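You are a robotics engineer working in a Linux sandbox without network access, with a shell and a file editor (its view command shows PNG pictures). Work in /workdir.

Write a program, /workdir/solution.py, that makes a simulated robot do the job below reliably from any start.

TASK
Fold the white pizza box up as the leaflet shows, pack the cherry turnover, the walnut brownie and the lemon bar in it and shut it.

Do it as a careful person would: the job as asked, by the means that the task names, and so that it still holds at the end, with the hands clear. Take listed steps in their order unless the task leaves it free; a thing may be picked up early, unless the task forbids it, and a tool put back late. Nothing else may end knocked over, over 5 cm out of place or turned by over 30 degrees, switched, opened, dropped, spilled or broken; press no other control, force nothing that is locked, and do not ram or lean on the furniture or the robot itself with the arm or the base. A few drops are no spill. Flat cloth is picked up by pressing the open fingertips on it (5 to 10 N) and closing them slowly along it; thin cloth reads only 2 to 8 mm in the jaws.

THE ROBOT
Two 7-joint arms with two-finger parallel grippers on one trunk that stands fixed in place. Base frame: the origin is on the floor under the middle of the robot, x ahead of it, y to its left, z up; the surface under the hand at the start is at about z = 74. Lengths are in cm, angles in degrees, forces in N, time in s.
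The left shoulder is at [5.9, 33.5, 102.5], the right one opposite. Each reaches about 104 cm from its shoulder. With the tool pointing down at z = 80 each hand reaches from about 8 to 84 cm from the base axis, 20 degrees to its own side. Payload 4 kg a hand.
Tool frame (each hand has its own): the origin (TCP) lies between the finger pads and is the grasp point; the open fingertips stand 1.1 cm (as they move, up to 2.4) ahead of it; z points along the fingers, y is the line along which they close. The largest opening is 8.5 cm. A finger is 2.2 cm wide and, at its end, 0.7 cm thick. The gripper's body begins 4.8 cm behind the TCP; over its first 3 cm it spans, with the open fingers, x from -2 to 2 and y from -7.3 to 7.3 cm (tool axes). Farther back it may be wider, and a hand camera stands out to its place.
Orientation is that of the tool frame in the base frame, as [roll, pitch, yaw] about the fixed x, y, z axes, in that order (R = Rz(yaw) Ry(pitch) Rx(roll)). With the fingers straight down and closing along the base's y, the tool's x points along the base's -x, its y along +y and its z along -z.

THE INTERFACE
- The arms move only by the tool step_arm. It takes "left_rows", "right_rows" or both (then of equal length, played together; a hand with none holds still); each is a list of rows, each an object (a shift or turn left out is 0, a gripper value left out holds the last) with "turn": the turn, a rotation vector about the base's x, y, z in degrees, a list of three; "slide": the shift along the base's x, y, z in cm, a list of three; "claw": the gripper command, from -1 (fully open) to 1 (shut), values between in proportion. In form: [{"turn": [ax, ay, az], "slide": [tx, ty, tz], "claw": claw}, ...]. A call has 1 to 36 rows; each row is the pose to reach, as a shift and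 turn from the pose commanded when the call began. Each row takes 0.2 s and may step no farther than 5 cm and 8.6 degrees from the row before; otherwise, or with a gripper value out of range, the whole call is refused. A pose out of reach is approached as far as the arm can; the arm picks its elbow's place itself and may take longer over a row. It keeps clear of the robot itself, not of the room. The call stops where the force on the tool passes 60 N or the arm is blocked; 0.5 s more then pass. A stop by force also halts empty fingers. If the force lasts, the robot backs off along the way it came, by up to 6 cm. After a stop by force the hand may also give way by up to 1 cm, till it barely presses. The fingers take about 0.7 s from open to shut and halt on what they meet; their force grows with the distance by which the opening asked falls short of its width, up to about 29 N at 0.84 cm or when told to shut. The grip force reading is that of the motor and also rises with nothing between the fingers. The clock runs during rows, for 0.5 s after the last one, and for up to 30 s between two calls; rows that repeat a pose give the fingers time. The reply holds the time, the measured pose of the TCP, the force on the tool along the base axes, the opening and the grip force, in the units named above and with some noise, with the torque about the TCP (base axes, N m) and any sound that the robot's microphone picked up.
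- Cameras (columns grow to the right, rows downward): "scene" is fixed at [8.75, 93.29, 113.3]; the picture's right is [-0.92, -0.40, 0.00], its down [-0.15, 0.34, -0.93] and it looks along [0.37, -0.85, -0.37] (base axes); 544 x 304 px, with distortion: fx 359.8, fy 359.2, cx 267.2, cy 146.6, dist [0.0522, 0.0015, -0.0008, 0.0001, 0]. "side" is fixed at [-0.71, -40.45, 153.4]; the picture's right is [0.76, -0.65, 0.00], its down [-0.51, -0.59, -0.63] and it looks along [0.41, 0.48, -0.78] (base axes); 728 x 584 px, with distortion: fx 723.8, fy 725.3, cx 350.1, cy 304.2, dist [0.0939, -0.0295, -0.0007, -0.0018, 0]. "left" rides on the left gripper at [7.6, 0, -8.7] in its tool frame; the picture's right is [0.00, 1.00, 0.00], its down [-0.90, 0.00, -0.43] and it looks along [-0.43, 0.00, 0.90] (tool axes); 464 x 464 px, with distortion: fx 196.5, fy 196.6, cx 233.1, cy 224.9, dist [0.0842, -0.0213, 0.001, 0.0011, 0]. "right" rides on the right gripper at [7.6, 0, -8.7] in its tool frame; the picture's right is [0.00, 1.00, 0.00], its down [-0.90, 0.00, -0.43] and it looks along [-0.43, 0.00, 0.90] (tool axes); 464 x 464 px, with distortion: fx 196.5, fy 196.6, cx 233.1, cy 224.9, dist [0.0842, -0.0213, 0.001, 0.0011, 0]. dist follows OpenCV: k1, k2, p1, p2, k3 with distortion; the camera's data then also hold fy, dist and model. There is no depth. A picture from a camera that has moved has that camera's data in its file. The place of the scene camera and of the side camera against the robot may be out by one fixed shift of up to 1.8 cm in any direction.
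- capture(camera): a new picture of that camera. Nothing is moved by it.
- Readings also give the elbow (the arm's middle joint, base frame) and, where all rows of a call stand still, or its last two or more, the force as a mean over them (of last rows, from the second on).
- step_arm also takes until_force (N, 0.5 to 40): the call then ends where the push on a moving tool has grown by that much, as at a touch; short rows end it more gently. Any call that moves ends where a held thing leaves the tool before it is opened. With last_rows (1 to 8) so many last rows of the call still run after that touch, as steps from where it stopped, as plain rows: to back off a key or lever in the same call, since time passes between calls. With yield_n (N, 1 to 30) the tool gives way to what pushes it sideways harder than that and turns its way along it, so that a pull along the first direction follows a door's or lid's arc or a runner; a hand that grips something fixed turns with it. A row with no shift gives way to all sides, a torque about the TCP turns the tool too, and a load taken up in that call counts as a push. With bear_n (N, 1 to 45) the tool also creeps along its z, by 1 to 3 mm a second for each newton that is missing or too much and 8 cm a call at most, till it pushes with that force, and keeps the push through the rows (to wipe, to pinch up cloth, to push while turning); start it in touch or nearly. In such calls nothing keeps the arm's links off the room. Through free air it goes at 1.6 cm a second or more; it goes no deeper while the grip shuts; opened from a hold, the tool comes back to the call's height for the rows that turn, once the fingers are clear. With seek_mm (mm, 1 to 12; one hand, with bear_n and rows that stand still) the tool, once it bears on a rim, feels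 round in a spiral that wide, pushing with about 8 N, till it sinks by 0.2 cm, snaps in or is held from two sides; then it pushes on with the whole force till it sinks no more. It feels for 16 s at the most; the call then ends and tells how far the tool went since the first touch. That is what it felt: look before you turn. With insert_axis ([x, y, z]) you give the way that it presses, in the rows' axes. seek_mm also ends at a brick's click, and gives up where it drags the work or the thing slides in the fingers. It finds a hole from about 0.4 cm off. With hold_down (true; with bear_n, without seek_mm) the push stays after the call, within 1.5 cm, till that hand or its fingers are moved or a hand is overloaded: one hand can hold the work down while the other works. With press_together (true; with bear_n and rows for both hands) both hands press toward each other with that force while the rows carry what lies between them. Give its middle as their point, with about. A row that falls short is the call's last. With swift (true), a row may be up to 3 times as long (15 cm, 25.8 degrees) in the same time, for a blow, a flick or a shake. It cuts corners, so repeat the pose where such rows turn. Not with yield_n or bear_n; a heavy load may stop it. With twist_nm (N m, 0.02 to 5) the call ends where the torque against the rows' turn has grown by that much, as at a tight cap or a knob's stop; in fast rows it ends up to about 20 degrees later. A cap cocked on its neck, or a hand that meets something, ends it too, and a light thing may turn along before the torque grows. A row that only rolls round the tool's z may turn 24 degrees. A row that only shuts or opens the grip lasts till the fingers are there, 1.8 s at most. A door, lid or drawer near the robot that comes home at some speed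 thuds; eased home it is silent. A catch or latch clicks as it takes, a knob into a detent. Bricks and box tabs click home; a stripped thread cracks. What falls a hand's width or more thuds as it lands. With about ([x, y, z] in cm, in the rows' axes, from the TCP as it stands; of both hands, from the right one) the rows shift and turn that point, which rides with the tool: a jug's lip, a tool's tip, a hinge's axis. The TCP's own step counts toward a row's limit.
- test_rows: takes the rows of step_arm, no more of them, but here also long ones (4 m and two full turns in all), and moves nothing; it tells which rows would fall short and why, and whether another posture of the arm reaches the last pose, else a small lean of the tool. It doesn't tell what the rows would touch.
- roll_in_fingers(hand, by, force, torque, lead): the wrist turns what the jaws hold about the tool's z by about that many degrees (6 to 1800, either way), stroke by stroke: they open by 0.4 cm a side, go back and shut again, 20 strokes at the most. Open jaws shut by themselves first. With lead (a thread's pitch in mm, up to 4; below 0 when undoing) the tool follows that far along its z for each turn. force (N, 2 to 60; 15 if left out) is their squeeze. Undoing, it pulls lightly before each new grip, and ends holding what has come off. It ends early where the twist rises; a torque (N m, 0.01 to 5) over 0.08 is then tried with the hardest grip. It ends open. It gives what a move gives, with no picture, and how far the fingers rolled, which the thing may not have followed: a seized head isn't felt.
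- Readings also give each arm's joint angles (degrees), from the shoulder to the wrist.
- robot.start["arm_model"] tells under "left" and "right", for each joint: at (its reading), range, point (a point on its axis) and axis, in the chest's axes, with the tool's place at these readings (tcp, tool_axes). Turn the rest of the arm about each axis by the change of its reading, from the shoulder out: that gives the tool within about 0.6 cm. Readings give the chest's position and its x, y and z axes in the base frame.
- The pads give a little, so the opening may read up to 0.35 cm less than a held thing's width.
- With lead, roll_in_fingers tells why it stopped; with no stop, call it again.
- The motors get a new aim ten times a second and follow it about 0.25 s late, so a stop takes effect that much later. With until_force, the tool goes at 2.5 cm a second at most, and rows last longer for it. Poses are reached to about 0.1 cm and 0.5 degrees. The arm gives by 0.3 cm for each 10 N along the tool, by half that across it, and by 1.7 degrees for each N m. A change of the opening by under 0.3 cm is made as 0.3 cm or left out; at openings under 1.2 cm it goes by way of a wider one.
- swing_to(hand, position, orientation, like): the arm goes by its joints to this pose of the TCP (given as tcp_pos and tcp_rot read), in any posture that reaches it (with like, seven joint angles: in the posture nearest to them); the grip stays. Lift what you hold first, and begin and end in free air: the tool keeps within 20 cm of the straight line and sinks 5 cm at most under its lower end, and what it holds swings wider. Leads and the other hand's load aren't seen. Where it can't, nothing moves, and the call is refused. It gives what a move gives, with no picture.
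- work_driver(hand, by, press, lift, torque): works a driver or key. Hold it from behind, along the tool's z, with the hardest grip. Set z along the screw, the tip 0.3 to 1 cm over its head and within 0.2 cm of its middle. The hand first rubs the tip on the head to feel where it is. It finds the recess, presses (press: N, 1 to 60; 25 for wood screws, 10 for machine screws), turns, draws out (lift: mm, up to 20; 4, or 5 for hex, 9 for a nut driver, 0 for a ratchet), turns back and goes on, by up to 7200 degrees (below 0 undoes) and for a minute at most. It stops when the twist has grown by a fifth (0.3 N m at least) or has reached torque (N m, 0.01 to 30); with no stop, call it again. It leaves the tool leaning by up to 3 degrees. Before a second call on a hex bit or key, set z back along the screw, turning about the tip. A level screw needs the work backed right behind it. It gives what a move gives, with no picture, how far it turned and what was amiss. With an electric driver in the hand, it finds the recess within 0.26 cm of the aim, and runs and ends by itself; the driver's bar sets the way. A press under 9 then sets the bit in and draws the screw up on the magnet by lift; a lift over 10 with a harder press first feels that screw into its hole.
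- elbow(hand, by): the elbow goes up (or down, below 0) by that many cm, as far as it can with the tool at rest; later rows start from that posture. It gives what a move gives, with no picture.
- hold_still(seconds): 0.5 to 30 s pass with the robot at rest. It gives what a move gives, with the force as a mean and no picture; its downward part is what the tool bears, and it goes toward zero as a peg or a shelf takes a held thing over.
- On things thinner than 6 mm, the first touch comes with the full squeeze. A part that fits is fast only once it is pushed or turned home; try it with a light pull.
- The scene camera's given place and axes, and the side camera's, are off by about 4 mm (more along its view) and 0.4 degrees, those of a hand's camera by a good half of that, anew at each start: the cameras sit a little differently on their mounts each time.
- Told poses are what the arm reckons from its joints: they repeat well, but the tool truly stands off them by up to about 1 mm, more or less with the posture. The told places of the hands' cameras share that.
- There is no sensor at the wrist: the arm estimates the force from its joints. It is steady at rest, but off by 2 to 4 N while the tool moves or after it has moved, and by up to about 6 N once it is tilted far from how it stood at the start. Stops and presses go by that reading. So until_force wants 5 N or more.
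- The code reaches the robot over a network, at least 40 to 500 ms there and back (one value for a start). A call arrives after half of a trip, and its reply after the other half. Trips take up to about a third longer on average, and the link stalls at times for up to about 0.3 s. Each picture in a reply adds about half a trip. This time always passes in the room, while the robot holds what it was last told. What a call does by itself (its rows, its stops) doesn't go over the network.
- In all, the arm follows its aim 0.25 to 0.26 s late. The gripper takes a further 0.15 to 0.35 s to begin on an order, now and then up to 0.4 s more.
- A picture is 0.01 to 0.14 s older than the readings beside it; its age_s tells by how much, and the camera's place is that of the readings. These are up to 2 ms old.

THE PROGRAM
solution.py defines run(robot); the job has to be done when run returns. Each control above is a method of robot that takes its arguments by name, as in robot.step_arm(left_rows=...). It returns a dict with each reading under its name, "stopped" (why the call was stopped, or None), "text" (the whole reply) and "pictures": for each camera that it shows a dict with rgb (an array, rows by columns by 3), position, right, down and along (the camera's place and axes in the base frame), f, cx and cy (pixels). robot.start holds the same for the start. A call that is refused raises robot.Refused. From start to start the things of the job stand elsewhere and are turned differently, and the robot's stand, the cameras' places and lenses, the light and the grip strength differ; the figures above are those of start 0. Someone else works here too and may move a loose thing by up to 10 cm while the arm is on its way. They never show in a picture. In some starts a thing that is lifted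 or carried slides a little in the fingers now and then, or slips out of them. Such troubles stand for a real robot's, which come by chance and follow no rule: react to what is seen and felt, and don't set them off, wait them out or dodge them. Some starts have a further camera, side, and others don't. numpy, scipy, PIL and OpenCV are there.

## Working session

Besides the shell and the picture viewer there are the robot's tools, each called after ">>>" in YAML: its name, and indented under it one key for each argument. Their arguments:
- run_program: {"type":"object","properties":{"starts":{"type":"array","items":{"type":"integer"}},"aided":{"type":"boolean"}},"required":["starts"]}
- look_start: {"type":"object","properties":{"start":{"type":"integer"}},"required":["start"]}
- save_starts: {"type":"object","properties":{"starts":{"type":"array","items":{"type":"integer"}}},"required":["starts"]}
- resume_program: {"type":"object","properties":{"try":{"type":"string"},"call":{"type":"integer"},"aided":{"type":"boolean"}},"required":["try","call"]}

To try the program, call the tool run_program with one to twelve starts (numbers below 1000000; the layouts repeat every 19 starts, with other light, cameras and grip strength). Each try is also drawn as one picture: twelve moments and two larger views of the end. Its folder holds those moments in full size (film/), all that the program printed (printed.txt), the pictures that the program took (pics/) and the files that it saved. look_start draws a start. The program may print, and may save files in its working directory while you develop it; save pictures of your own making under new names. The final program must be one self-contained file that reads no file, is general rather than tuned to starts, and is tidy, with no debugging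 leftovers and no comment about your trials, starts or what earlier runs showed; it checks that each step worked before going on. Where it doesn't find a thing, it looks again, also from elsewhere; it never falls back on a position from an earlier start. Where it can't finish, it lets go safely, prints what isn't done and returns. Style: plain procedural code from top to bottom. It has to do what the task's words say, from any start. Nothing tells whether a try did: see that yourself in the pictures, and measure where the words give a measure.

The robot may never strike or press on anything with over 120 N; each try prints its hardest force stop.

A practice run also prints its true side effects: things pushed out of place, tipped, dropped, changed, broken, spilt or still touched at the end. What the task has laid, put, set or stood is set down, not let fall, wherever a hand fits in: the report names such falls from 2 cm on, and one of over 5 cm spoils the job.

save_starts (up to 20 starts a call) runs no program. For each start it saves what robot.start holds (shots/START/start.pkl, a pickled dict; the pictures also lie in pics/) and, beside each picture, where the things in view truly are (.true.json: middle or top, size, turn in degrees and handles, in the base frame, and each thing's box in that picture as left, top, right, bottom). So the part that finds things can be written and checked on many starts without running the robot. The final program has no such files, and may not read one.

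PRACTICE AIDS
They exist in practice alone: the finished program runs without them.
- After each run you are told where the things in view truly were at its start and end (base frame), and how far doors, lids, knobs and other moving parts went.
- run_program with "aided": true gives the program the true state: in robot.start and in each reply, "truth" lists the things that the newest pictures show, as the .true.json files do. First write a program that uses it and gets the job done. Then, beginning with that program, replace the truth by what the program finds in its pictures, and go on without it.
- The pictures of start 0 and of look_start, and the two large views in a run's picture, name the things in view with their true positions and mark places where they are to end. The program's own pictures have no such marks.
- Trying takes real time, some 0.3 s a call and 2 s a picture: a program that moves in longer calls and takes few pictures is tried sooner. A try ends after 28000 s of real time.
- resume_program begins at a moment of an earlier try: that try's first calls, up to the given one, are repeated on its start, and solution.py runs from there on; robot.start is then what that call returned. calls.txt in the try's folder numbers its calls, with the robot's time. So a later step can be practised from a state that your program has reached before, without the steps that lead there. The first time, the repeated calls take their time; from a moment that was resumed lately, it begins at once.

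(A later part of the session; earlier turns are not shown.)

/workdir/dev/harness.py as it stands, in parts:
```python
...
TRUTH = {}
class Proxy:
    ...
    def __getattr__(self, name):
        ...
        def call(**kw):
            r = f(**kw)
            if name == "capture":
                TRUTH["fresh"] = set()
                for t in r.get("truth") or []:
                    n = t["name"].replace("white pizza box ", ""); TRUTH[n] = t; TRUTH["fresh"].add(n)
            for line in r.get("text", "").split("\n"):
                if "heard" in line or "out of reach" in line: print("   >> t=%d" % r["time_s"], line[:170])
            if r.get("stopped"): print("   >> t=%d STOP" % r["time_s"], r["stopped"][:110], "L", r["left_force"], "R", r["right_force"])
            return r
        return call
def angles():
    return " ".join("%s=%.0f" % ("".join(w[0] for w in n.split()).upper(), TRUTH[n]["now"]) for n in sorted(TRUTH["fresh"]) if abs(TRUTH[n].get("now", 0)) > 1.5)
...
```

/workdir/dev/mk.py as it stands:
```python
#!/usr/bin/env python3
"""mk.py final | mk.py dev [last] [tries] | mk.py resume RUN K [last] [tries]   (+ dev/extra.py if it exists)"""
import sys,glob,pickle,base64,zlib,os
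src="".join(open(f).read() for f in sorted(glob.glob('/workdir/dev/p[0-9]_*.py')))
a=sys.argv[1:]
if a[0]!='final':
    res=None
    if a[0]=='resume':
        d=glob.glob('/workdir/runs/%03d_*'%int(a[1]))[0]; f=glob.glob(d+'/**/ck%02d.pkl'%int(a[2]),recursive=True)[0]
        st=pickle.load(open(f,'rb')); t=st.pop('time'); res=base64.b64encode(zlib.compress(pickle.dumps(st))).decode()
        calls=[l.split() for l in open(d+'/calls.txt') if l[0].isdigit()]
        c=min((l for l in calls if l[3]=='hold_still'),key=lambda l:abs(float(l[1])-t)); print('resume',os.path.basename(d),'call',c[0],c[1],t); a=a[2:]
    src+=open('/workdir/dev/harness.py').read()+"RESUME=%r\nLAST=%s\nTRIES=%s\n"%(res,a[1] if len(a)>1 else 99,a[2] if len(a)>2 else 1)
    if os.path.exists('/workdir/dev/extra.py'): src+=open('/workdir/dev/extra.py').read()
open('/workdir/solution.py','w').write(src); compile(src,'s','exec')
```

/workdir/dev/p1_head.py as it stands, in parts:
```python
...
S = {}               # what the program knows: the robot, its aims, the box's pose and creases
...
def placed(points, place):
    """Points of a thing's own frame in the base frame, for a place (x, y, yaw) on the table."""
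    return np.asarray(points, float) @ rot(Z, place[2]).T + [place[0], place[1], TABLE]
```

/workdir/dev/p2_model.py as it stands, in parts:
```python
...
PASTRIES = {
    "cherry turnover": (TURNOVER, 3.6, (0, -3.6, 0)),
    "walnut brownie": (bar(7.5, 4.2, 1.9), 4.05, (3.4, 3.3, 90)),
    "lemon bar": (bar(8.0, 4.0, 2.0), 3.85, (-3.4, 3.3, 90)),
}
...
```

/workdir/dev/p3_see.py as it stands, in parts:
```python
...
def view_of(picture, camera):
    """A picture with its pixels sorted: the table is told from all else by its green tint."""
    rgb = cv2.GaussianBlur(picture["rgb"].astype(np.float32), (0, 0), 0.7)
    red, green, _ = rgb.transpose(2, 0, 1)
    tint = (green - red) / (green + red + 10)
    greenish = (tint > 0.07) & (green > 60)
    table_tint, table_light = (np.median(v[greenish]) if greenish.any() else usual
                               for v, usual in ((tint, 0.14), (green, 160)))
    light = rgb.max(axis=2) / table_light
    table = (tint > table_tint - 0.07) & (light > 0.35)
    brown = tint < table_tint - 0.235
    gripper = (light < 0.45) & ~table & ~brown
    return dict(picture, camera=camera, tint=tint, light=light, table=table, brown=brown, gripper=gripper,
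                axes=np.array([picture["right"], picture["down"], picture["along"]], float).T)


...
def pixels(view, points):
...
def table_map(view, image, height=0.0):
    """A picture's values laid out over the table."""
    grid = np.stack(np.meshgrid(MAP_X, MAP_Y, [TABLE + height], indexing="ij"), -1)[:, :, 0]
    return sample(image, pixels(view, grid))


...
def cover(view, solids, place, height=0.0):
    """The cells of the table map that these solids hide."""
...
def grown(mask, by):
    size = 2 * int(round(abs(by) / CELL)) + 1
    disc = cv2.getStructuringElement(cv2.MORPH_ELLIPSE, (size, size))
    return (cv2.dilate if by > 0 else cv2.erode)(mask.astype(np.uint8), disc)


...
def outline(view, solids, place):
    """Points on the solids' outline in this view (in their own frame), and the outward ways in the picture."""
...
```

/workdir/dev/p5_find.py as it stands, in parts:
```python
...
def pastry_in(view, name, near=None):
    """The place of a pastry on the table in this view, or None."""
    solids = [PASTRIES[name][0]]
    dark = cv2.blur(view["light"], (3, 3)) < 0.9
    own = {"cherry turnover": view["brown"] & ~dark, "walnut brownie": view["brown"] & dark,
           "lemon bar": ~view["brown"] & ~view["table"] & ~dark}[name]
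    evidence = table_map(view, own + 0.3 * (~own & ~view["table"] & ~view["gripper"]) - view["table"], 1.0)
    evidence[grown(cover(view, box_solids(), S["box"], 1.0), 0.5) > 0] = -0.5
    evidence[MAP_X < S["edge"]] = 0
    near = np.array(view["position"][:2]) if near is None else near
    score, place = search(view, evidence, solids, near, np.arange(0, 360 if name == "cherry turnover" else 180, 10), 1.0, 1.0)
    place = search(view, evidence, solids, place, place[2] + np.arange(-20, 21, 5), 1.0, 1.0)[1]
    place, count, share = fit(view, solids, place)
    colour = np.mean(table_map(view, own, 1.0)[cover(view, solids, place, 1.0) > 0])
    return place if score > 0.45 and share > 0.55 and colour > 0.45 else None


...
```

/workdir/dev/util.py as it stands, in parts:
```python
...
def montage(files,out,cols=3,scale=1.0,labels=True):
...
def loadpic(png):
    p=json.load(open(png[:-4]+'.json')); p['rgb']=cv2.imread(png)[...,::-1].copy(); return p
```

```bash
cd /workdir && cat runs/032_start2/printed.txt | cut -c1-230
```

```text
== 0 finding the blank t=1.1
   look l t=10 [58.74 26.03 24.67] err [-0.16  0.23 -0.28] moved 0.4 235/0.98 
   look l t=14 [58.67 25.55 24.27] err [-0.23 -0.25 -0.67] moved 0.5 124/0.78,122/0.76 
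   look l t=19 [58.92 25.54 24.83] err [ 0.02 -0.26 -0.11] moved 0.4 207/0.90 
   look r t=29 [59.02 25.82 25.15] err [0.12 0.02 0.21] moved 0.3 177/0.80 
   look r t=34 [58.98 25.62 25.19] err [ 0.08 -0.18  0.19] moved 0.2 125/0.92 
   look r t=38 [58.98 25.64 25.14] err [ 0.08 -0.16  0.19] moved 0.0 121/0.78,121/0.78 
   calibrated err [0.05 0.01 0.23] {'left': array([-0.16,  0.02, -0.11, -0.16,  0.05, -0.49]), 'right': array([ 0.02, -0.07,  0.18, -0.07,  0.03,  0.03])}
== 1 folding the near side t=44.4
   look r t=54 [58.93 25.85 25.12] err [0.03 0.05 0.12] moved 0.0 150/0.98 
   press r [-0.6  0.9 25.7] [0.95 0.31 2.83] [ 3.04 -0.03  0.67]
   look l t=72 [58.83 25.8  24.97] err [-0.07 -0.    0.25] moved 0.1 92/0.98 
   lift [32.93  0.08  0.92] held 0.80
   look l t=126 [58.99 25.87 24.56] err [-0.11 -0.03  0.06] moved 0.4 88/0.81 LBE=-13 LFE=-13 LS=88
== 2 folding the far side t=130.5
   place [47. 26.  0.] edge 31.5
   look r t=143 [59.14 25.64 24.87] err [ 0.04 -0.26 -0.13] moved 0.3 78/1.18 LBE=-13 LFE=-13 LS=88
   look r t=157 [46.91 26.14  0.4 ] err [-0.09 -0.16  0.4 ] moved 0.3 87/1.34 LBE=-13 LFE=-13 LS=88
   look r t=169 [47.02 26.36  0.43] err [0.02 0.06 0.43] moved 0.3 128/0.76,128/0.76 LBE=-13 LFE=-13 LS=88
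   press r [-0.4  0.3 30. ] [0.52 0.96 2.79] [-3.99 -0.02  0.45]
   look l t=188 [46.98 26.17  0.75] err [-0.02 -0.13  0.51] moved 0.3 93/1.00 LBE=-13 LFE=-13 LS=88
   lift [32.93 -0.1   0.94] held 0.64
   look l t=242 [46.77 26.09  1.3 ] err [ 0.07 -0.21  0.82] moved 0.5 86/1.18 LBE=-13 LFE=-13 LS=88 RBE=-13 RFE=-13 RS=88
== 3 folding the back ears t=246.5
   place [47. 26.  0.] edge 31.5
   look r t=259 [46.61 26.14  1.03] err [-0.09 -0.16  0.03] moved 0.2 77/1.31 LBE=-13 LFE=-13 LS=87 RBE=-13 RFE=-13 RS=88
   look r t=273 [46.91 26.11  0.45] err [-0.09 -0.09  0.45] moved 0.3 78/1.24 LBE=-13 LFE=-13 LS=88 RBE=-13 RFE=-13 RS=88
   look r t=286 [47.03 26.17  0.11] err [ 0.03 -0.03  0.11] moved 0.3 81/0.93 LBE=-13 LFE=-13 LS=88 RBE=-13 RFE=-13 RS=88
   press r [-1.2 -2.  13.3] [0.29 0.39 1.16] [ 0.03 -4.98  0.63]
   look l t=302 [46.83 26.17 -0.01] err [-0.17 -0.03 -0.01] moved 0.2 64/0.91 LBE=-13 LFE=-13 LS=88 RBE=-13 RFE=-13 RS=88
   look l t=329 [47.03 26.23  0.22] err [0.03 0.03 0.22] moved 0.3 52/0.61,52/0.61 LBE=95 LFE=-13 LS=80 RBE=-13 RFE=-13 RS=87
   look l t=354 [47.07 26.46  0.63] err [0.07 0.26 0.88] moved 0.3 97/0.64,97/0.64 LBE=95 LFE=-13 LS=80 RBE=93 RFE=-13 RS=80
== 4 folding the front ears t=358.0
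   look l t=364 [46.87 26.31  0.12] err [-0.13  0.11  0.37] moved 0.3 116/0.94 LBE=95 LFE=-13 LS=80 RBE=93 RFE=-13 RS=80
   press l [ 1.  -0.6 38.1] [0.65 0.17 1.6 ] [0.02 5.01 0.57]
   look r t=377 [47.01 26.05 -0.28] err [ 0.01 -0.15 -0.03] moved 0.4 62/0.78,63/0.81 LBE=95 LFE=-13 LS=80 RBE=93 RFE=-13 RS=80
   look r t=404 [46.98 26.15  0.3 ] err [-0.02 -0.05  0.3 ] moved 0.3 36/0.46,36/0.46 LBE=95 LFE=82 LS=84 RBE=93 RFE=-13 RS=80
   look r t=429 [46.98 26.07  0.04] err [-0.02 -0.13  0.04] moved 0.1 122/0.86 LBE=95 LFE=82 LS=84 RBE=93 RFE=82 RS=84
== 5 raising the front wall t=431.3
   look r t=434 [46.93 26.05  0.1 ] err [-0.07 -0.15  0.1 ] moved 0.1 93/1.06 LBE=95 LFE=82 LS=84 RBE=93 RFE=82 RS=84
   lift [29.42  0.13  0.7 ] held 0.42
   look r t=464 [46.64 26.4   0.03] err [-0.36  0.2   0.03] moved 0.5 35/0.62,36/0.64 FW=50 IW=9 LBE=95 LFE=82 LS=83 RBE=93 RFE=82 RS=83 WT=28
== 6 locking the front wall t=465.9
   >> t=500 heard: click, click
   press l [ 3.7  0.4 48. ] [ 0.91 -0.26  2.8 ] [ 6.95 -8.93  5.19]
   look r t=516 [46.91 26.51  0.26] err [ 0.01 -0.09  0.26] moved 0.3 150/1.10 FW=89 IW=89 LBE=94 LFE=90 LS=90 RBE=93 RFE=90 RS=90 WT=90
== 7 folding the near wing t=518.2
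   place [47. 14.  0.] edge 31.5
   look r t=528 [46.86 26.55  0.19] err [-0.04 -0.05  0.19] moved 0.1 96/1.37 FW=89 IW=89 LBE=94 LFE=90 LS=90 RBE=93 RFE=90 RS=90 WT=90
   look r t=542 [46.98 14.01  0.14] err [-0.02  0.01  0.14] moved 0.1 79/1.16 FW=89 IW=89 LBE=94 LFE=90 LS=90 RBE=93 RFE=90 RS=90 WT=90
   look r t=553 [46.97 14.18 -0.13] err [-0.03  0.18 -0.13] moved 0.2 63/0.94 IW=89 LBE=94 LS=90 RBE=93 RS=90 WT=90
   press r [-1.6 -0.1 23.7] [0.66 0.72 2.84] [ 2.49 24.53  0.41]
   look l t=572 [46.98 14.17 -0.12] err [-0.02  0.17 -0.12] moved 0.0 95/0.98 IW=89 LBE=94 LS=90 RBE=93 RS=90 WT=90
   lift [35.97  0.11  1.05] held 0.80
   look l t=624 [47.27 14.18 -0.37] err [0.07 0.18 0.11] moved 0.4 93/1.01 IW=89 LBE=94 LLW=86 LS=90 RBE=93 RS=89 WT=90
== 8 folding the far wing t=628.2
   place None edge 31.5
   look r t=644 [47.37 14.01 -0.23] err [0.17 0.11 0.25] moved 0.2 131/1.02 IW=89 LBE=94 LLW=86 LS=90 RBE=93 RS=89 WT=90
   press r [-0.3 -0.6 26. ] [0.6  0.83 2.82] [-2.48 24.54  0.47]
   look l t=662 [47.48 13.88  0.37] err [ 0.28 -0.02  0.85] moved 0.3 93/1.26 IW=89 LBE=94 LFE=90 LLW=86 LS=90 RBE=93 RS=89
   lift None held -0.02
   look l t=680 [47.19 14.    1.05] err [ 0.29 -0.    1.05] moved 0.6 86/0.97 IW=89 LBE=94 LFE=90 LLW=86 LS=90 RBE=93 RLW=7 RS=89
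   lift [35.97 -0.3   0.91] held 0.73
   look l t=732 [47.18 14.08  0.86] err [ 0.28 -0.02  0.86] moved 0.1 85/1.44 IW=89 LBE=94 LFE=90 LLW=86 LS=90 RBE=93 RLW=88 RS=89
== 9 folding the flap t=735.8
   look r t=741 [47.07 14.09  0.39] err [ 0.17 -0.01  0.39] moved 0.2 131/1.12 IW=89 LBE=94 LLW=86 LS=90 RBE=93 RLW=88 RS=89 WT=90
   press r [-1.9  0.4 27.5] [0.58 0.84 2.82] [ 0.01 19.53  0.38]
   look l t=756 [47.04 14.18  0.51] err [0.14 0.08 0.51] moved 0.1 74/1.03 IW=89 LBE=94 LLW=86 LS=90 RBE=93 RLW=88 RS=89 WT=90
   lift [34.7  -0.03  0.94] held 0.84
   look l t=807 [47.11 14.06  0.8 ] err [0.11 0.06 0.56] moved 0.2 95/1.32 IW=89 LBE=94 LLW=86 LS=90 LF=81 RBE=93 RLW=88 RS=89 WT=90
== 10 packing the cherry turnover t=811.0
   see cherry turnover [ 41.68 -15.92 210.01] true ([41.6, -15.9, 75.0], -150.0, 0) ['32/1.00']
   see cherry turnover None true ([41.6, -15.9, 75.0], -150.0, 0) ['33/0.97']
   see cherry turnover [ 41.71 -15.9  209.74] true ([41.6, -15.9, 75.0], -150.0, 0) ['32/1.00']
   see cherry turnover None true ([41.6, -15.9, 75.0], -150.0, 0) ['32/0.94']
   see cherry turnover None true ([41.6, -15.9, 75.0], -150.0, 0) ['32/1.00']
   see cherry turnover None true ([41.6, -15.9, 75.0], -150.0, 0) ['34/1.00']
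   see cherry turnover None true ([41.6, -15.9, 75.0], -150.0, 0) ['24/0.96']
   see cherry turnover None true ([41.6, -15.9, 75.0], -150.0, 0) ['17/0.59']
   see cherry turnover None true ([41.6, -15.9, 75.0], -150.0, 0) ['34/1.00']
!! While packing the cherry turnover: the cherry turnover is not to be seen. t=857 ['<lambda>', 'pack', 'find_pastry']
   peek t=857 [47.0, 14.0, 74.2] 0.0 FW=89 IW=89 LBE=94 LFE=90 LLW=86 LS=90 LF=81 RFE=90 RS=89 WT=90 []
Not done
```

```bash
cd /workdir && python3 -c "
import sys; sys.path.insert(0,'dev')
from util import *
montage(['runs/032_start16/pics/096_left.png','runs/032_start16/pics/113_left.png','runs/032_start2/pics/355_right.png','runs/032_start2/pics/358_right.png','runs/032_start2/pics/367_right.png','runs/032_start2/pics/371_right.png'],'/tmp/m.png',3,1.0)"
```

```text
(no output)
```

View /tmp/m.png

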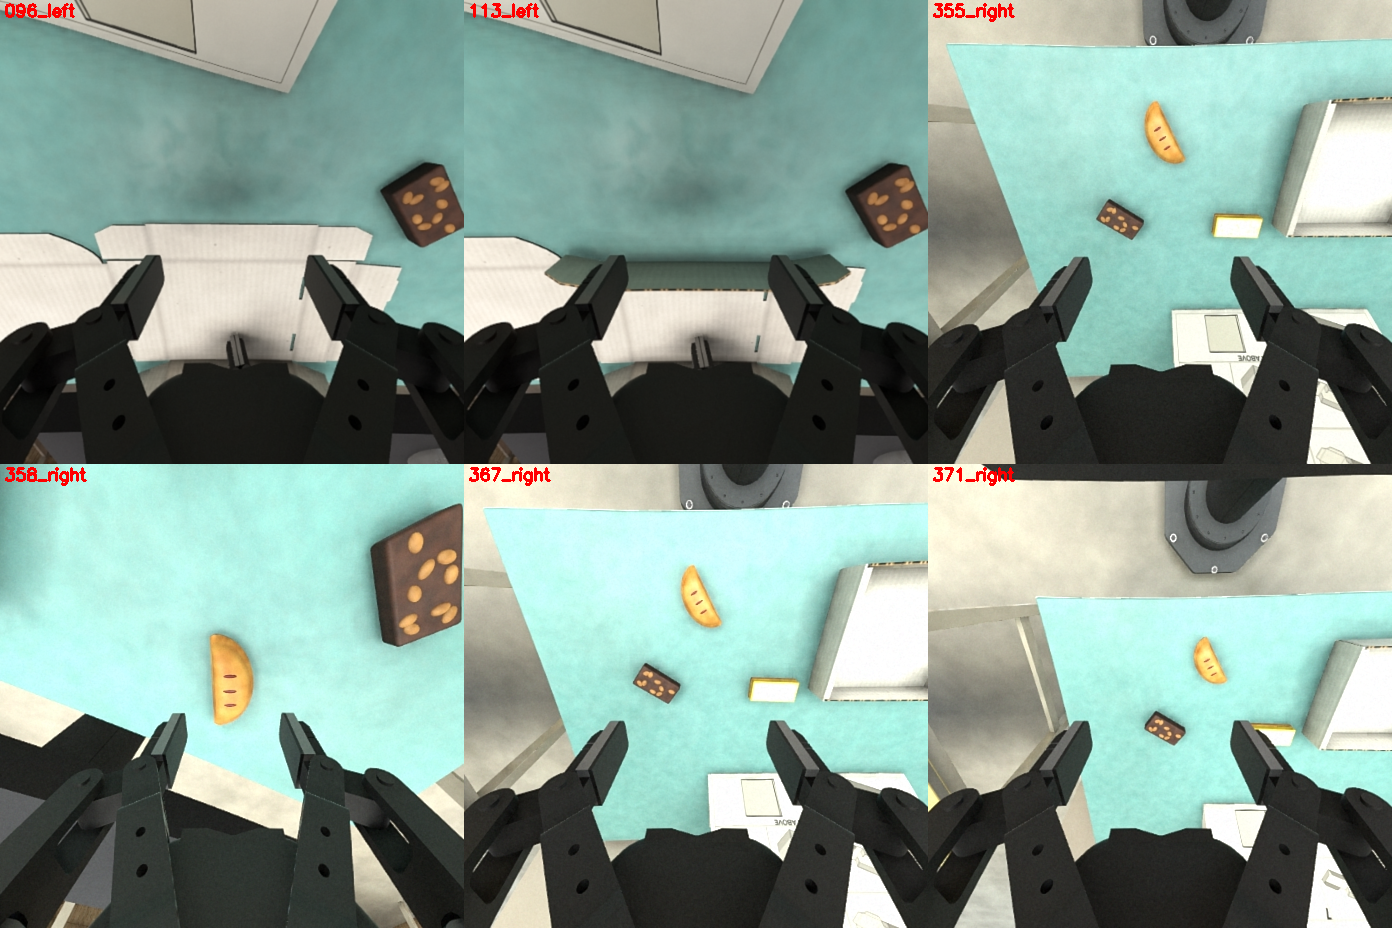

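```bash
cd /workdir && cat > dev/t2.py <<'EOF'
import sys,glob,json,pickle,time
sys.path.insert(0,'dev'); from util import loadpic
exec(open('dev/p1_head.py').read()+open('dev/p2_model.py').read()+open('dev/p3_see.py').read())
np.set_printoptions(precision=2,suppress=True,linewidth=200)
S.update(mount={},creases={})
def truth(s):
    T={}
    for f in glob.glob(f'shots/{s}/pics/*.true.json'):
        d=json.load(open(f)); d=d if isinstance(d,list) else d.get('things',d)
        for t in d: T[t['name']]=t
    return T
if __name__=='__main__':
  for s in range(19):
    st=pickle.load(open(f'shots/{s}/start.pkl','rb')); T=truth(s)
    v=view_of(st['pictures']['right'],'right'); rgb=v['rgb'].astype(float)
    tab=np.median(rgb[v['table']],axis=0); line='%2d tab %s '%(s,tab.astype(int))
    for n in PASTRIES:
        t=T[n]; pl=np.r_[t['centre'][:2],t['yaw']]
        m=grown(cover(v,[PASTRIES[n][0]],pl,1.0),-0.5)>0
        g=table_map(v,v['gripper'],1.0)[m].mean()
        c=np.array([table_map(v,rgb[...,k],1.0)[m] for k in range(3)]).T
        li=table_map(v,v['light'],1.0)[m]; ti=table_map(v,v['tint'],1.0)[m]
        line+='| %s g%.1f %s L%s T%s '%(n[:1],g,np.median(c,axis=0).astype(int),np.percentile(li,[25,75]),np.percentile(ti,[25,75]))
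    print(line)
EOF
python3 dev/t2.py
```

```text
 0 tab [128 162 150] | c g0.0 [53 37 17] L[0.   1.09] T[-0.19  0.  ] | w g0.1 [70 50 40] L[0.41 0.59] T[-0.17 -0.14] | l g0.0 [254 241 197] L[1.57 1.58] T[-0.03 -0.01] 
 1 tab [129 181 182] | c g0.0 [221 168  96] L[1.08 1.29] T[-0.15 -0.12] | w g0.1 [77 62 54] L[0.41 0.54] T[-0.13 -0.07] | l g0.0 [248 247 226] L[1.33 1.39] T[-0.01  0.  ] 
 2 tab [188 252 239] | c g0.0 [254 213 115] L[0.98 1.01] T[-0.11 -0.04] | w g0.2 [119  95  79] L[0.45 0.59] T[-0.13 -0.1 ] | l g0.0 [254 254 251] L[1.01 1.01] T[-0.  0.] 
 3 tab [120 162 153] | c g0.0 [204 144  75] L[1.07 1.33] T[-0.17 -0.15] | w g0.0 [86 66 54] L[0.5  0.73] T[-0.14 -0.12] | l g0.0 [234 224 187] L[1.35 1.46] T[-0.03 -0.02] 
 4 tab [120 145 128] | c g0.0 [174 115  54] L[1.08 1.26] T[-0.21 -0.18] | w g0.1 [84 60 46] L[0.53 0.7 ] T[-0.17 -0.14] | l g0.0 [216 195 152] L[1.47 1.5 ] T[-0.05 -0.05] 
 5 tab [121 152 143] | c g0.0 [175 121  63] L[1.03 1.21] T[-0.19 -0.17] | w g0.1 [75 55 41] L[0.44 0.65] T[-0.17 -0.11] | l g0.0 [224 214 183] L[1.46 1.48] T[-0.03 -0.02] 
 6 tab [129 177 167] | c g0.0 [205 146  75] L[1.05 1.21] T[-0.17 -0.15] | w g0.0 [89 68 58] L[0.47 0.69] T[-0.14 -0.11] | l g0.2 [162 144  88] L[0.51 1.36] T[-0.03 -0.01] 
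 7 tab [138 182 181] | c g0.0 [206 148  81] L[0.98 1.18] T[-0.17 -0.15] | w g0.1 [80 59 50] L[0.41 0.63] T[-0.15 -0.1 ] | l g0.0 [242 229 202] L[1.21 1.34] T[-0.03 -0.02] 
 8 tab [136 173 161] | c g0.0 [212 150  77] L[1.09 1.26] T[-0.17 -0.15] | w g0.2 [79 58 46] L[0.43 0.61] T[-0.16 -0.12] | l g0.0 [222 209 172] L[1.15 1.29] T[-0.03 -0.02] 
 9 tab [118 158 144] | c g0.0 [185 131  66] L[1.04 1.2 ] T[-0.17 -0.14] | w g0.0 [92 74 53] L[0.54 0.74] T[-0.15 -0.1 ] | l g0.0 [220 210 166] L[1.14 1.4 ] T[-0.03 -0.02] 
10 tab [141 179 163] | c g0.0 [203 142  69] L[1.02 1.17] T[-0.18 -0.16] | w g0.0 [101  78  63] L[0.53 0.69] T[-0.14 -0.11] | l g0.0 [236 221 171] L[1.12 1.33] T[-0.05 -0.03] 
11 tab [134 172 156] | c g0.0 [207 145  72] L[1.09 1.25] T[-0.18 -0.16] | w g0.1 [81 62 46] L[0.44 0.61] T[-0.15 -0.09] | l g0.0 [231 217 165] L[1.   1.37] T[-0.04 -0.03] 
12 tab [161 206 175] | c g0.0 [235 167  78] L[0.99 1.2 ] T[-0.17 -0.14] | w g0.0 [114  88  64] L[0.52 0.69] T[-0.15 -0.12] | l g0.0 [253 250 191] L[1.15 1.24] T[-0.02 -0.  ] 
13 tab [170 208 184] | c g0.0 [247 170  82] L[1.07 1.22] T[-0.19 -0.16] | w g0.1 [118  85  66] L[0.52 0.74] T[-0.18 -0.15] | l g0.0 [253 242 189] L[0.92 1.22] T[-0.02 -0.01] 
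14 tab [124 164 152] | c g0.0 [213 146  75] L[1.2  1.36] T[-0.19 -0.17] | w g0.0 [89 66 53] L[0.53 0.71] T[-0.16 -0.14] | l g0.0 [249 228 186] L[1.14 1.54] T[-0.05 -0.04] 
15 tab [101 134 129] | c g0.0 [171 119  61] L[1.17 1.36] T[-0.18 -0.16] | w g0.1 [65 46 37] L[0.45 0.64] T[-0.17 -0.14] | l g0.0 [205 189 157] L[1.39 1.55] T[-0.05 -0.03] 
16 tab [124 162 150] | c g0.0 [197 139  72] L[1.12 1.28] T[-0.18 -0.15] | w g0.1 [85 65 50] L[0.48 0.68] T[-0.16 -0.06] | l g0.0 [222 209 169] L[1.11 1.39] T[-0.03 -0.02] 
17 tab [140 179 170] | c g0.0 [217 153  81] L[1.1  1.26] T[-0.18 -0.16] | w g0.1 [91 67 56] L[0.46 0.67] T[-0.15 -0.11] | l g0.0 [246 226 188] L[1.25 1.39] T[-0.04 -0.04] 
18 tab [ 99 143 143] | c g0.0 [158 117  66] L[0.79 1.28] T[-0.16 -0.13] | w g0.2 [69 55 49] L[0.22 0.55] T[-0.13 -0.03] | l g0.1 [206 200 173] L[1.05 1.48] T[-0.02 -0.01] 
```

```bash
cd /workdir && python3 - <<'EOF'
import re
p='dev/mk.py'; s=open(p).read()
s=s.replace("d=glob.glob('/workdir/runs/%03d_*'%int(a[1]))[0]","n,_,st_=a[1].partition(':'); d=glob.glob('/workdir/runs/%03d_start%s'%(int(n),st_ or '*'))[0]")
open(p,'w').write(s)
p='dev/p3_see.py'; s=open(p).read()
s=s.replace("""    red, green, _ = rgb.transpose(2, 0, 1)
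""","""    red, green, blue = rgb.transpose(2, 0, 1)
""")
s=s.replace("""    brown = tint < table_tint - 0.235
    gripper = (light < 0.45) & ~table & ~brown
    return dict(picture, camera=camera, tint=tint, light=light, table=table, brown=brown, gripper=gripper,
                axes=np.array([picture["right"], picture["down"], picture["along"]], float).T)
""","""    warmth = (red - blue) / (red + blue + 10)
    gripper = (light < 0.45) & ~table & (tint > -0.05)
    return dict(picture, camera=camera, tint=tint, light=light, warmth=warmth, table=table, gripper=gripper,
                axes=np.array([picture["right"], picture["down"], picture["along"]], float).T)
""")
open(p,'w').write(s)
p='dev/p5_find.py'; s=open(p).read()
s=s.replace("""    dark = cv2.blur(view["light"], (3, 3)) < 0.9
    own = {"cherry turnover": view["brown"] & ~dark, "walnut brownie": view["brown"] & dark,
           "lemon bar": ~view["brown"] & ~view["table"] & ~dark}[name]
""","""    dark, warm = view["light"] < 0.8, view["warmth"] > 0.25
    own = {"cherry turnover": warm & ~dark, "walnut brownie": dark & (view["tint"] < -0.05),
           "lemon bar": ~warm & ~dark & ~view["table"]}[name]
""")
open(p,'w').write(s)
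EOF
cat > dev/t3.py <<'EOF'
import sys; sys.path.insert(0,'dev')
exec(open('dev/t2.py').read().split("if __name__")[0]); exec(open('dev/p4_move.py').read()+open('dev/p5_find.py').read().replace("    return place if score > 0.45 and","    S['dbg']=(score,share,colour,place)\n    return place if score > 0.45 and"))
def test(v,T,tag):
    line=tag
    for n in PASTRIES:
        t=T[n]; r=pastry_in(v,n); sc,sh,co,pl=S['dbg']; e=pl-np.r_[t['centre'][:2],t['yaw']]; m=360 if n[0]=='c' else 180; e[2]=(e[2]+m/2)%m-m/2
        line+=' | %s %s %.2f %.2f %.2f %s'%(n[0],'ok  ' if r is not None else 'NONE',sc,sh,co,e)
    print(line)
for s in range(19):
    st=pickle.load(open(f'shots/{s}/start.pkl','rb')); T=truth(s); b=T['white pizza box']; S['box']=np.r_[b['centre'][:2],b['yaw']]; S['edge']=20
    test(view_of(st['pictures']['right'],'right'),T,'%2d'%s)
S.update(pickle.load(open(glob.glob('runs/032_start2/**/ck10.pkl',recursive=True)[0],'rb')))
for f in sorted(glob.glob('runs/032_start2/pics/3[5-8]*right.png')): test(view_of(loadpic(f),'right'),truth(2),f[-13:-10])
EOF
python3 dev/t3.py
```

```text
 0 | c NONE 0.50 0.47 0.07 [10.51  2.02 24.13] | w ok   0.78 3.38 0.62 [ 0.65 -0.03  2.93] | l ok   0.75 1.00 0.85 [-0.   -0.12 -0.32]
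 1 | c ok   0.79 0.97 0.74 [0.25 0.27 0.58] | w ok   0.72 2.62 0.53 [ 0.44  0.54 -1.47] | l ok   0.75 1.00 0.74 [ 0.27  0.16 -0.62]
 2 | c ok   0.80 0.79 0.71 [ 0.08  0.01 -0.44] | w ok   0.68 5.40 0.58 [ 0.3  -0.17  0.42] | l ok   0.70 1.00 0.65 [-0.08 -0.07 -0.22]
 3 | c ok   0.80 0.76 0.79 [-0.26  0.06 -0.24] | w ok   0.70 1.03 0.56 [0.16 0.23 0.14] | l ok   0.78 0.93 0.81 [-0.11  0.04  0.96]
 4 | c ok   0.86 0.71 0.87 [-0.15 -0.13  1.47] | w ok   0.80 1.52 0.65 [-0.58 -0.39 -0.39] | l ok   0.82 1.00 0.83 [-0.37 -0.19  0.24]
 5 | c ok   0.77 0.97 0.68 [ 0.01 -0.15 -0.04] | w ok   0.68 1.44 0.58 [ 0.4  -0.41  5.6 ] | l ok   0.79 0.98 0.79 [ 0.07 -0.2  -0.68]
 6 | c ok   0.79 0.97 0.77 [-0.23 -0.2  -0.3 ] | w ok   0.71 2.31 0.58 [-0.01 -0.1   0.3 ] | l NONE 0.53 1.43 0.00 [-20.53  -7.13 -85.69]
 7 | c ok   0.78 1.00 0.77 [-0.44 -0.02  0.43] | w ok   0.69 1.67 0.58 [ 0.09 -0.22 -1.16] | l ok   0.74 1.02 0.65 [-0.38  0.09 -0.48]
 8 | c ok   0.79 0.97 0.80 [-0.26  0.03 -0.59] | w ok   0.74 1.54 0.60 [ 0.27 -0.4  -0.14] | l ok   0.74 1.00 0.71 [ 0.01 -0.09  0.16]
 9 | c ok   0.79 1.00 0.75 [-0.23 -0.42 -0.34] | w ok   0.69 0.85 0.56 [-0.1  -0.3   1.73] | l ok   0.70 1.00 0.69 [-0.13 -0.45 -0.13]
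10 | c ok   0.81 1.00 0.75 [-0.1  -0.24  0.72] | w ok   0.75 1.07 0.60 [-0.46 -0.3   0.23] | l ok   0.65 1.00 0.60 [-0.09 -0.2   1.01]
11 | c ok   0.79 1.00 0.83 [-0.21 -0.03 -0.63] | w NONE 0.74 0.82 0.11 [ -1.25  11.18 -25.76] | l ok   0.62 0.98 0.63 [-0.2  -0.13  0.03]
12 | c ok   0.82 1.00 0.80 [ 0.15  0.15 -0.05] | w ok   0.63 0.81 0.60 [ 0.1  0.  -4.3] | l ok   0.74 1.00 0.70 [ 0.   -0.04 -0.71]
13 | c ok   0.78 0.97 0.73 [-0.4  -0.19 -0.12] | w NONE 0.77 0.81 0.14 [ 25.96 -20.39  -2.93] | l ok   0.66 1.00 0.60 [-0.52 -0.28 -0.35]
14 | c ok   0.79 0.91 0.83 [0.27 0.04 0.35] | w ok   0.71 1.19 0.57 [ 0.47  0.17 -1.46] | l ok   0.68 1.00 0.68 [ 0.46  0.05 -0.18]
15 | c ok   0.82 0.88 0.80 [-0.2  -0.06 -1.34] | w ok   0.70 5.00 0.60 [ 0.19 -0.24 -0.31] | l ok   0.66 1.00 0.67 [-0.01 -0.04  0.05]
16 | c ok   0.79 1.00 0.79 [-0.2   0.08  0.12] | w NONE 0.68 1.00 0.04 [  2.08 -14.57   9.68] | l ok   0.72 1.00 0.72 [-0.11  0.21 -0.38]
17 | c ok   0.80 0.94 0.83 [-0.23 -0.06 -0.04] | w ok   0.68 1.14 0.56 [ 0.43 -0.19  0.71] | l ok   0.79 1.00 0.75 [0.1 0.  0.8]
18 | c ok   0.76 0.97 0.66 [-0.44  0.19  0.18] | w NONE 0.59 0.97 0.07 [ 11.22  -4.47 -12.48] | l ok   0.71 1.37 0.67 [-0.34  0.24 -0.54]
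355 | c ok   0.81 1.00 0.81 [ 0.08 -0.02  0.01] | w ok   0.69 2.17 0.57 [ 0.28 -0.26 -0.16] | l ok   0.74 1.00 0.67 [-0.02 -0.07 -0.2 ]
358 | c ok   0.82 0.97 0.71 [ 0.1   0.03 -0.21] | w ok   0.58 0.74 0.59 [-0.27  0.16  0.04] | l NONE 0.42 0.48 0.04 [-13.99 -13.52 -58.04]
361 | c ok   0.83 1.00 0.78 [ 0.11 -0.   -0.26] | w ok   0.69 2.00 0.57 [ 0.27 -0.25 -0.78] | l ok   0.72 1.00 0.67 [-0.03 -0.07 -0.13]
364 | c ok   0.81 0.97 0.71 [ 0.1   0.06 -0.3 ] | w ok   0.59 0.71 0.60 [-0.29  0.19 -0.11] | l NONE 0.43 0.48 0.04 [-13.98 -13.49 -58.08]
367 | c ok   0.80 1.00 0.75 [ 0.04 -0.04 -0.25] | w ok   0.71 2.08 0.56 [ 0.35 -0.14 -0.04] | l ok   0.73 1.00 0.67 [-0.07 -0.1  -0.19]
371 | c ok   0.81 1.00 0.73 [0.05 0.04 0.04] | w ok   0.71 1.29 0.55 [ 0.53  0.07 -0.19] | l NONE 0.53 0.59 0.15 [-14.9  -13.94 -57.65]
374 | c ok   0.60 0.96 0.56 [ 0.29 -0.04  1.61] | w ok   0.70 1.00 0.54 [ 0.19 -0.3   0.31] | l ok   0.80 1.00 0.80 [-0.04 -0.13 -0.1 ]
377 | c ok   0.69 0.59 0.63 [ 0.05 -0.06 -0.79] | w ok   0.67 2.67 0.59 [0.16 0.09 0.25] | l ok   0.74 1.13 0.69 [-0.15 -0.05 -0.01]
380 | c ok   0.78 1.00 0.61 [ 0.1  -0.06  0.02] | w NONE 0.62 0.82 0.11 [ 1.38 21.13 33.03] | l ok   0.67 1.00 0.63 [-0.    0.02  0.25]
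```

```bash
cd /workdir && python3 - <<'EOF'
p='dev/p3_see.py'; s=open(p).read()
s=s.replace("""    gripper = (light < 0.45) & ~table & (tint > -0.05)
""","""    patches = cv2.connectedComponents(np.pad((light < 0.45) & ~table, 1, constant_values=True).astype(np.uint8))[1]
    gripper = patches[1:-1, 1:-1] == patches[0, 0]
""")
open(p,'w').write(s)
p='dev/p5_find.py'; s=open(p).read()
s=s.replace("""    evidence = table_map(view, own + 0.3 * (~own & ~view["table"] & ~view["gripper"]) - view["table"], 1.0)
""","""    own = table_map(view, own, 1.0)
    solid = table_map(view, ~view["table"] & ~view["gripper"], 1.0)
    evidence = solid * (cv2.blur(own, (5, 5)) > 0.2) - table_map(view, view["table"], 1.0)
""")
s=s.replace("""    colour = np.mean(table_map(view, own, 1.0)[cover(view, solids, place, 1.0) > 0])
""","""    colour = np.mean(own[cover(view, solids, place, 1.0) > 0])
""")
s=s.replace("colour > 0.45","colour > 0.35")
open(p,'w').write(s)
p='dev/harness.py'; s=open(p).read()
s=s.replace("""def angles():""","""_take = take
def take(camera):
    v = _take(camera); TRUTH["n"] = TRUTH.get("n", 0) + 1
    pickle.dump(dict(position=v["position"], camera=camera, truth={n: TRUTH[n] for n in TRUTH["fresh"]}, **{n: S.get(n) for n in ("box", "creases", "mount", "edge")}), open("view%03d.pkl" % TRUTH["n"], "wb"))
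    return v
def angles():""")
open(p,'w').write(s)
EOF
python3 dev/t3.py; python3 dev/mk.py resume 32:2 10 14 1
```

```text
 0 | c NONE 0.41 0.95 0.33 [-0.1  -0.23  0.03] | w ok   0.80 0.61 0.63 [ 0.66 -0.03  3.09] | l ok   0.80 1.00 0.85 [-0.   -0.12 -0.32]
 1 | c ok   0.87 0.97 0.74 [0.25 0.27 0.58] | w NONE 0.83 0.45 0.58 [ 0.57  0.65 -0.62] | l ok   0.82 1.00 0.74 [ 0.27  0.16 -0.62]
 2 | c ok   0.86 0.79 0.71 [ 0.08  0.01 -0.44] | w ok   0.76 0.64 0.58 [ 0.3  -0.17  0.55] | l ok   0.78 1.00 0.65 [-0.08 -0.07 -0.22]
 3 | c ok   0.84 0.79 0.77 [-0.05 -0.14 -0.33] | w ok   0.79 0.70 0.57 [0.17 0.23 0.21] | l ok   0.79 0.93 0.81 [-0.11  0.04  0.96]
 4 | c ok   0.89 0.71 0.87 [-0.15 -0.13  1.47] | w ok   0.86 0.93 0.65 [-0.58 -0.37 -0.39] | l ok   0.88 1.00 0.83 [-0.37 -0.19  0.24]
 5 | c ok   0.86 0.97 0.68 [ 0.01 -0.15 -0.04] | w NONE 0.74 0.52 0.58 [ 0.4 -0.4  5.5] | l ok   0.84 0.98 0.79 [ 0.07 -0.2  -0.68]
 6 | c ok   0.80 1.00 0.77 [-0.23 -0.21 -0.21] | w ok   0.79 0.68 0.58 [-0.01 -0.1   0.28] | l NONE 0.48 0.97 0.32 [-0.28 -0.22 -0.58]
 7 | c ok   0.84 1.00 0.77 [-0.44 -0.02  0.43] | w ok   0.70 0.59 0.58 [ 0.09 -0.22 -1.15] | l ok   0.83 1.00 0.65 [-0.38  0.09 -0.48]
 8 | c ok   0.82 0.91 0.81 [-0.25  0.02 -0.42] | w NONE 0.83 0.45 0.60 [ 0.27 -0.4   0.09] | l ok   0.80 1.00 0.71 [ 0.01 -0.09  0.16]
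 9 | c ok   0.87 1.00 0.75 [-0.23 -0.42 -0.34] | w ok   0.78 0.68 0.56 [-0.07 -0.38 -0.36] | l ok   0.78 1.00 0.69 [-0.12 -0.45 -0.19]
10 | c ok   0.85 1.00 0.75 [-0.1  -0.24  0.72] | w ok   0.83 0.64 0.62 [-0.37 -0.18  0.32] | l ok   0.74 1.00 0.60 [-0.09 -0.2   1.01]
11 | c ok   0.83 1.00 0.83 [-0.21 -0.03 -0.63] | w NONE 0.84 0.52 0.59 [ 0.04 -0.19  5.74] | l ok   0.71 0.98 0.63 [-0.2  -0.13  0.03]
12 | c ok   0.85 1.00 0.80 [ 0.15  0.15 -0.05] | w ok   0.72 0.79 0.60 [ 0.1  0.  -4.3] | l ok   0.81 1.00 0.70 [ 0.01 -0.04 -0.65]
13 | c ok   0.86 0.97 0.73 [-0.4  -0.19 -0.12] | w NONE 0.81 0.48 0.59 [-0.61  0.08 -0.07] | l ok   0.72 1.00 0.59 [-0.52 -0.28 -0.32]
14 | c ok   0.83 0.91 0.83 [0.27 0.04 0.35] | w ok   0.79 0.82 0.57 [ 0.47  0.17 -1.42] | l ok   0.75 1.00 0.68 [ 0.46  0.05 -0.18]
15 | c ok   0.90 0.88 0.80 [-0.2  -0.06 -1.34] | w ok   0.77 0.77 0.60 [ 0.18 -0.24 -0.12] | l ok   0.77 1.00 0.67 [-0.01 -0.04  0.05]
16 | c ok   0.82 1.00 0.79 [-0.2   0.08  0.12] | w ok   0.78 0.67 0.53 [0.27 0.59 4.34] | l ok   0.79 1.00 0.72 [-0.11  0.21 -0.38]
17 | c ok   0.83 1.00 0.83 [-0.22 -0.08 -0.07] | w ok   0.76 0.59 0.57 [ 0.43 -0.2   0.39] | l ok   0.84 1.00 0.75 [0.1 0.  0.8]
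18 | c ok   0.83 0.97 0.66 [-0.44  0.19  0.18] | w NONE 0.58 0.68 0.07 [ 11.23  -4.46 -12.25] | l ok   0.74 0.98 0.67 [-0.35  0.25 -0.27]
355 | c ok   0.85 1.00 0.81 [ 0.08 -0.02  0.01] | w ok   0.79 0.59 0.57 [ 0.28 -0.26 -0.36] | l ok   0.81 1.00 0.67 [-0.02 -0.07 -0.2 ]
358 | c ok   0.89 0.97 0.71 [ 0.1   0.03 -0.21] | w ok   0.65 0.70 0.58 [0.27 0.11 0.32] | l NONE 0.34 0.48 0.04 [-13.99 -13.52 -58.04]
361 | c ok   0.89 1.00 0.78 [ 0.11 -0.   -0.26] | w ok   0.77 0.64 0.57 [ 0.28 -0.25 -0.28] | l ok   0.81 1.00 0.67 [-0.03 -0.07 -0.13]
364 | c ok   0.88 0.97 0.71 [ 0.1   0.06 -0.3 ] | w ok   0.65 0.67 0.58 [0.26 0.15 0.38] | l NONE 0.35 0.48 0.04 [-13.98 -13.49 -58.08]
367 | c ok   0.86 1.00 0.75 [ 0.04 -0.04 -0.25] | w ok   0.79 0.61 0.57 [ 0.25 -0.28 -0.22] | l ok   0.75 1.00 0.67 [-0.07 -0.1  -0.19]
371 | c ok   0.86 1.00 0.72 [ 0.06  0.02 -0.22] | w NONE 0.78 0.41 0.55 [ 0.53  0.07 -0.34] | l ok   0.46 0.55 0.83 [ 26.06  -9.19 -87.06]
374 | c ok   0.65 0.96 0.56 [ 0.29 -0.04  1.61] | w NONE 0.78 0.45 0.54 [ 0.19 -0.3   0.3 ] | l ok   0.82 1.00 0.80 [-0.04 -0.13 -0.1 ]
377 | c ok   0.72 0.59 0.63 [ 0.05 -0.06 -0.79] | w ok   0.75 0.73 0.60 [0.17 0.08 0.5 ] | l ok   0.81 0.98 0.69 [-0.14 -0.05  0.08]
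380 | c ok   0.84 1.00 0.61 [ 0.1  -0.06  0.02] | w ok   0.53 0.85 0.55 [-0.16  0.53  0.  ] | l ok   0.77 1.00 0.64 [-0.    0.01  0.16]
resume 032_start2 call 307 811.0 811.0
```

```bash
cd /workdir && cat > /tmp/v.py <<'EOF'
import sys; sys.path.insert(0,'dev')
exec(open('dev/t2.py').read().split("if __name__")[0])
from util import *
ims=[]
for s in (0,1,5,8,11,16):
    st=pickle.load(open(f'shots/{s}/start.pkl','rb')); t=truth(s)['walnut brownie']; v=view_of(st['pictures']['right'],'right')
    pl=np.r_[t['centre'][:2],t['yaw']]; u,w=pixels(v,np.array([t['centre']]))[0].astype(int); r=36; k=4
    def crop(a): return cv2.resize(np.pad(a,((r,r),(r,r),(0,0)))[w:w+2*r,u:u+2*r].astype(np.uint8),None,fx=k,fy=k,interpolation=cv2.INTER_NEAREST)
    a=crop(v['rgb'][...,::-1]); pts,_=outline(v,[PASTRIES['walnut brownie'][0]],pl)
    for q in pixels(v,placed(pts,pl)): cv2.circle(a,(int((q[0]-u+r+.5)*k),int((q[1]-w+r+.5)*k)),1,(0,0,255),-1)
    f=np.clip((v['tint']+0.2)*600,0,255); b=crop(np.dstack([f,f,f]))
    f=np.clip((v['tint']+0.25*np.minimum(v['light'],1)+0.1)*450,0,255); c=crop(np.dstack([f,f,f]))
    ims.append(np.vstack([a,b,c]))
cv2.imwrite('/tmp/m.png',np.hstack(ims))
EOF
python3 /tmp/v.py
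```

```text
(no output)
```

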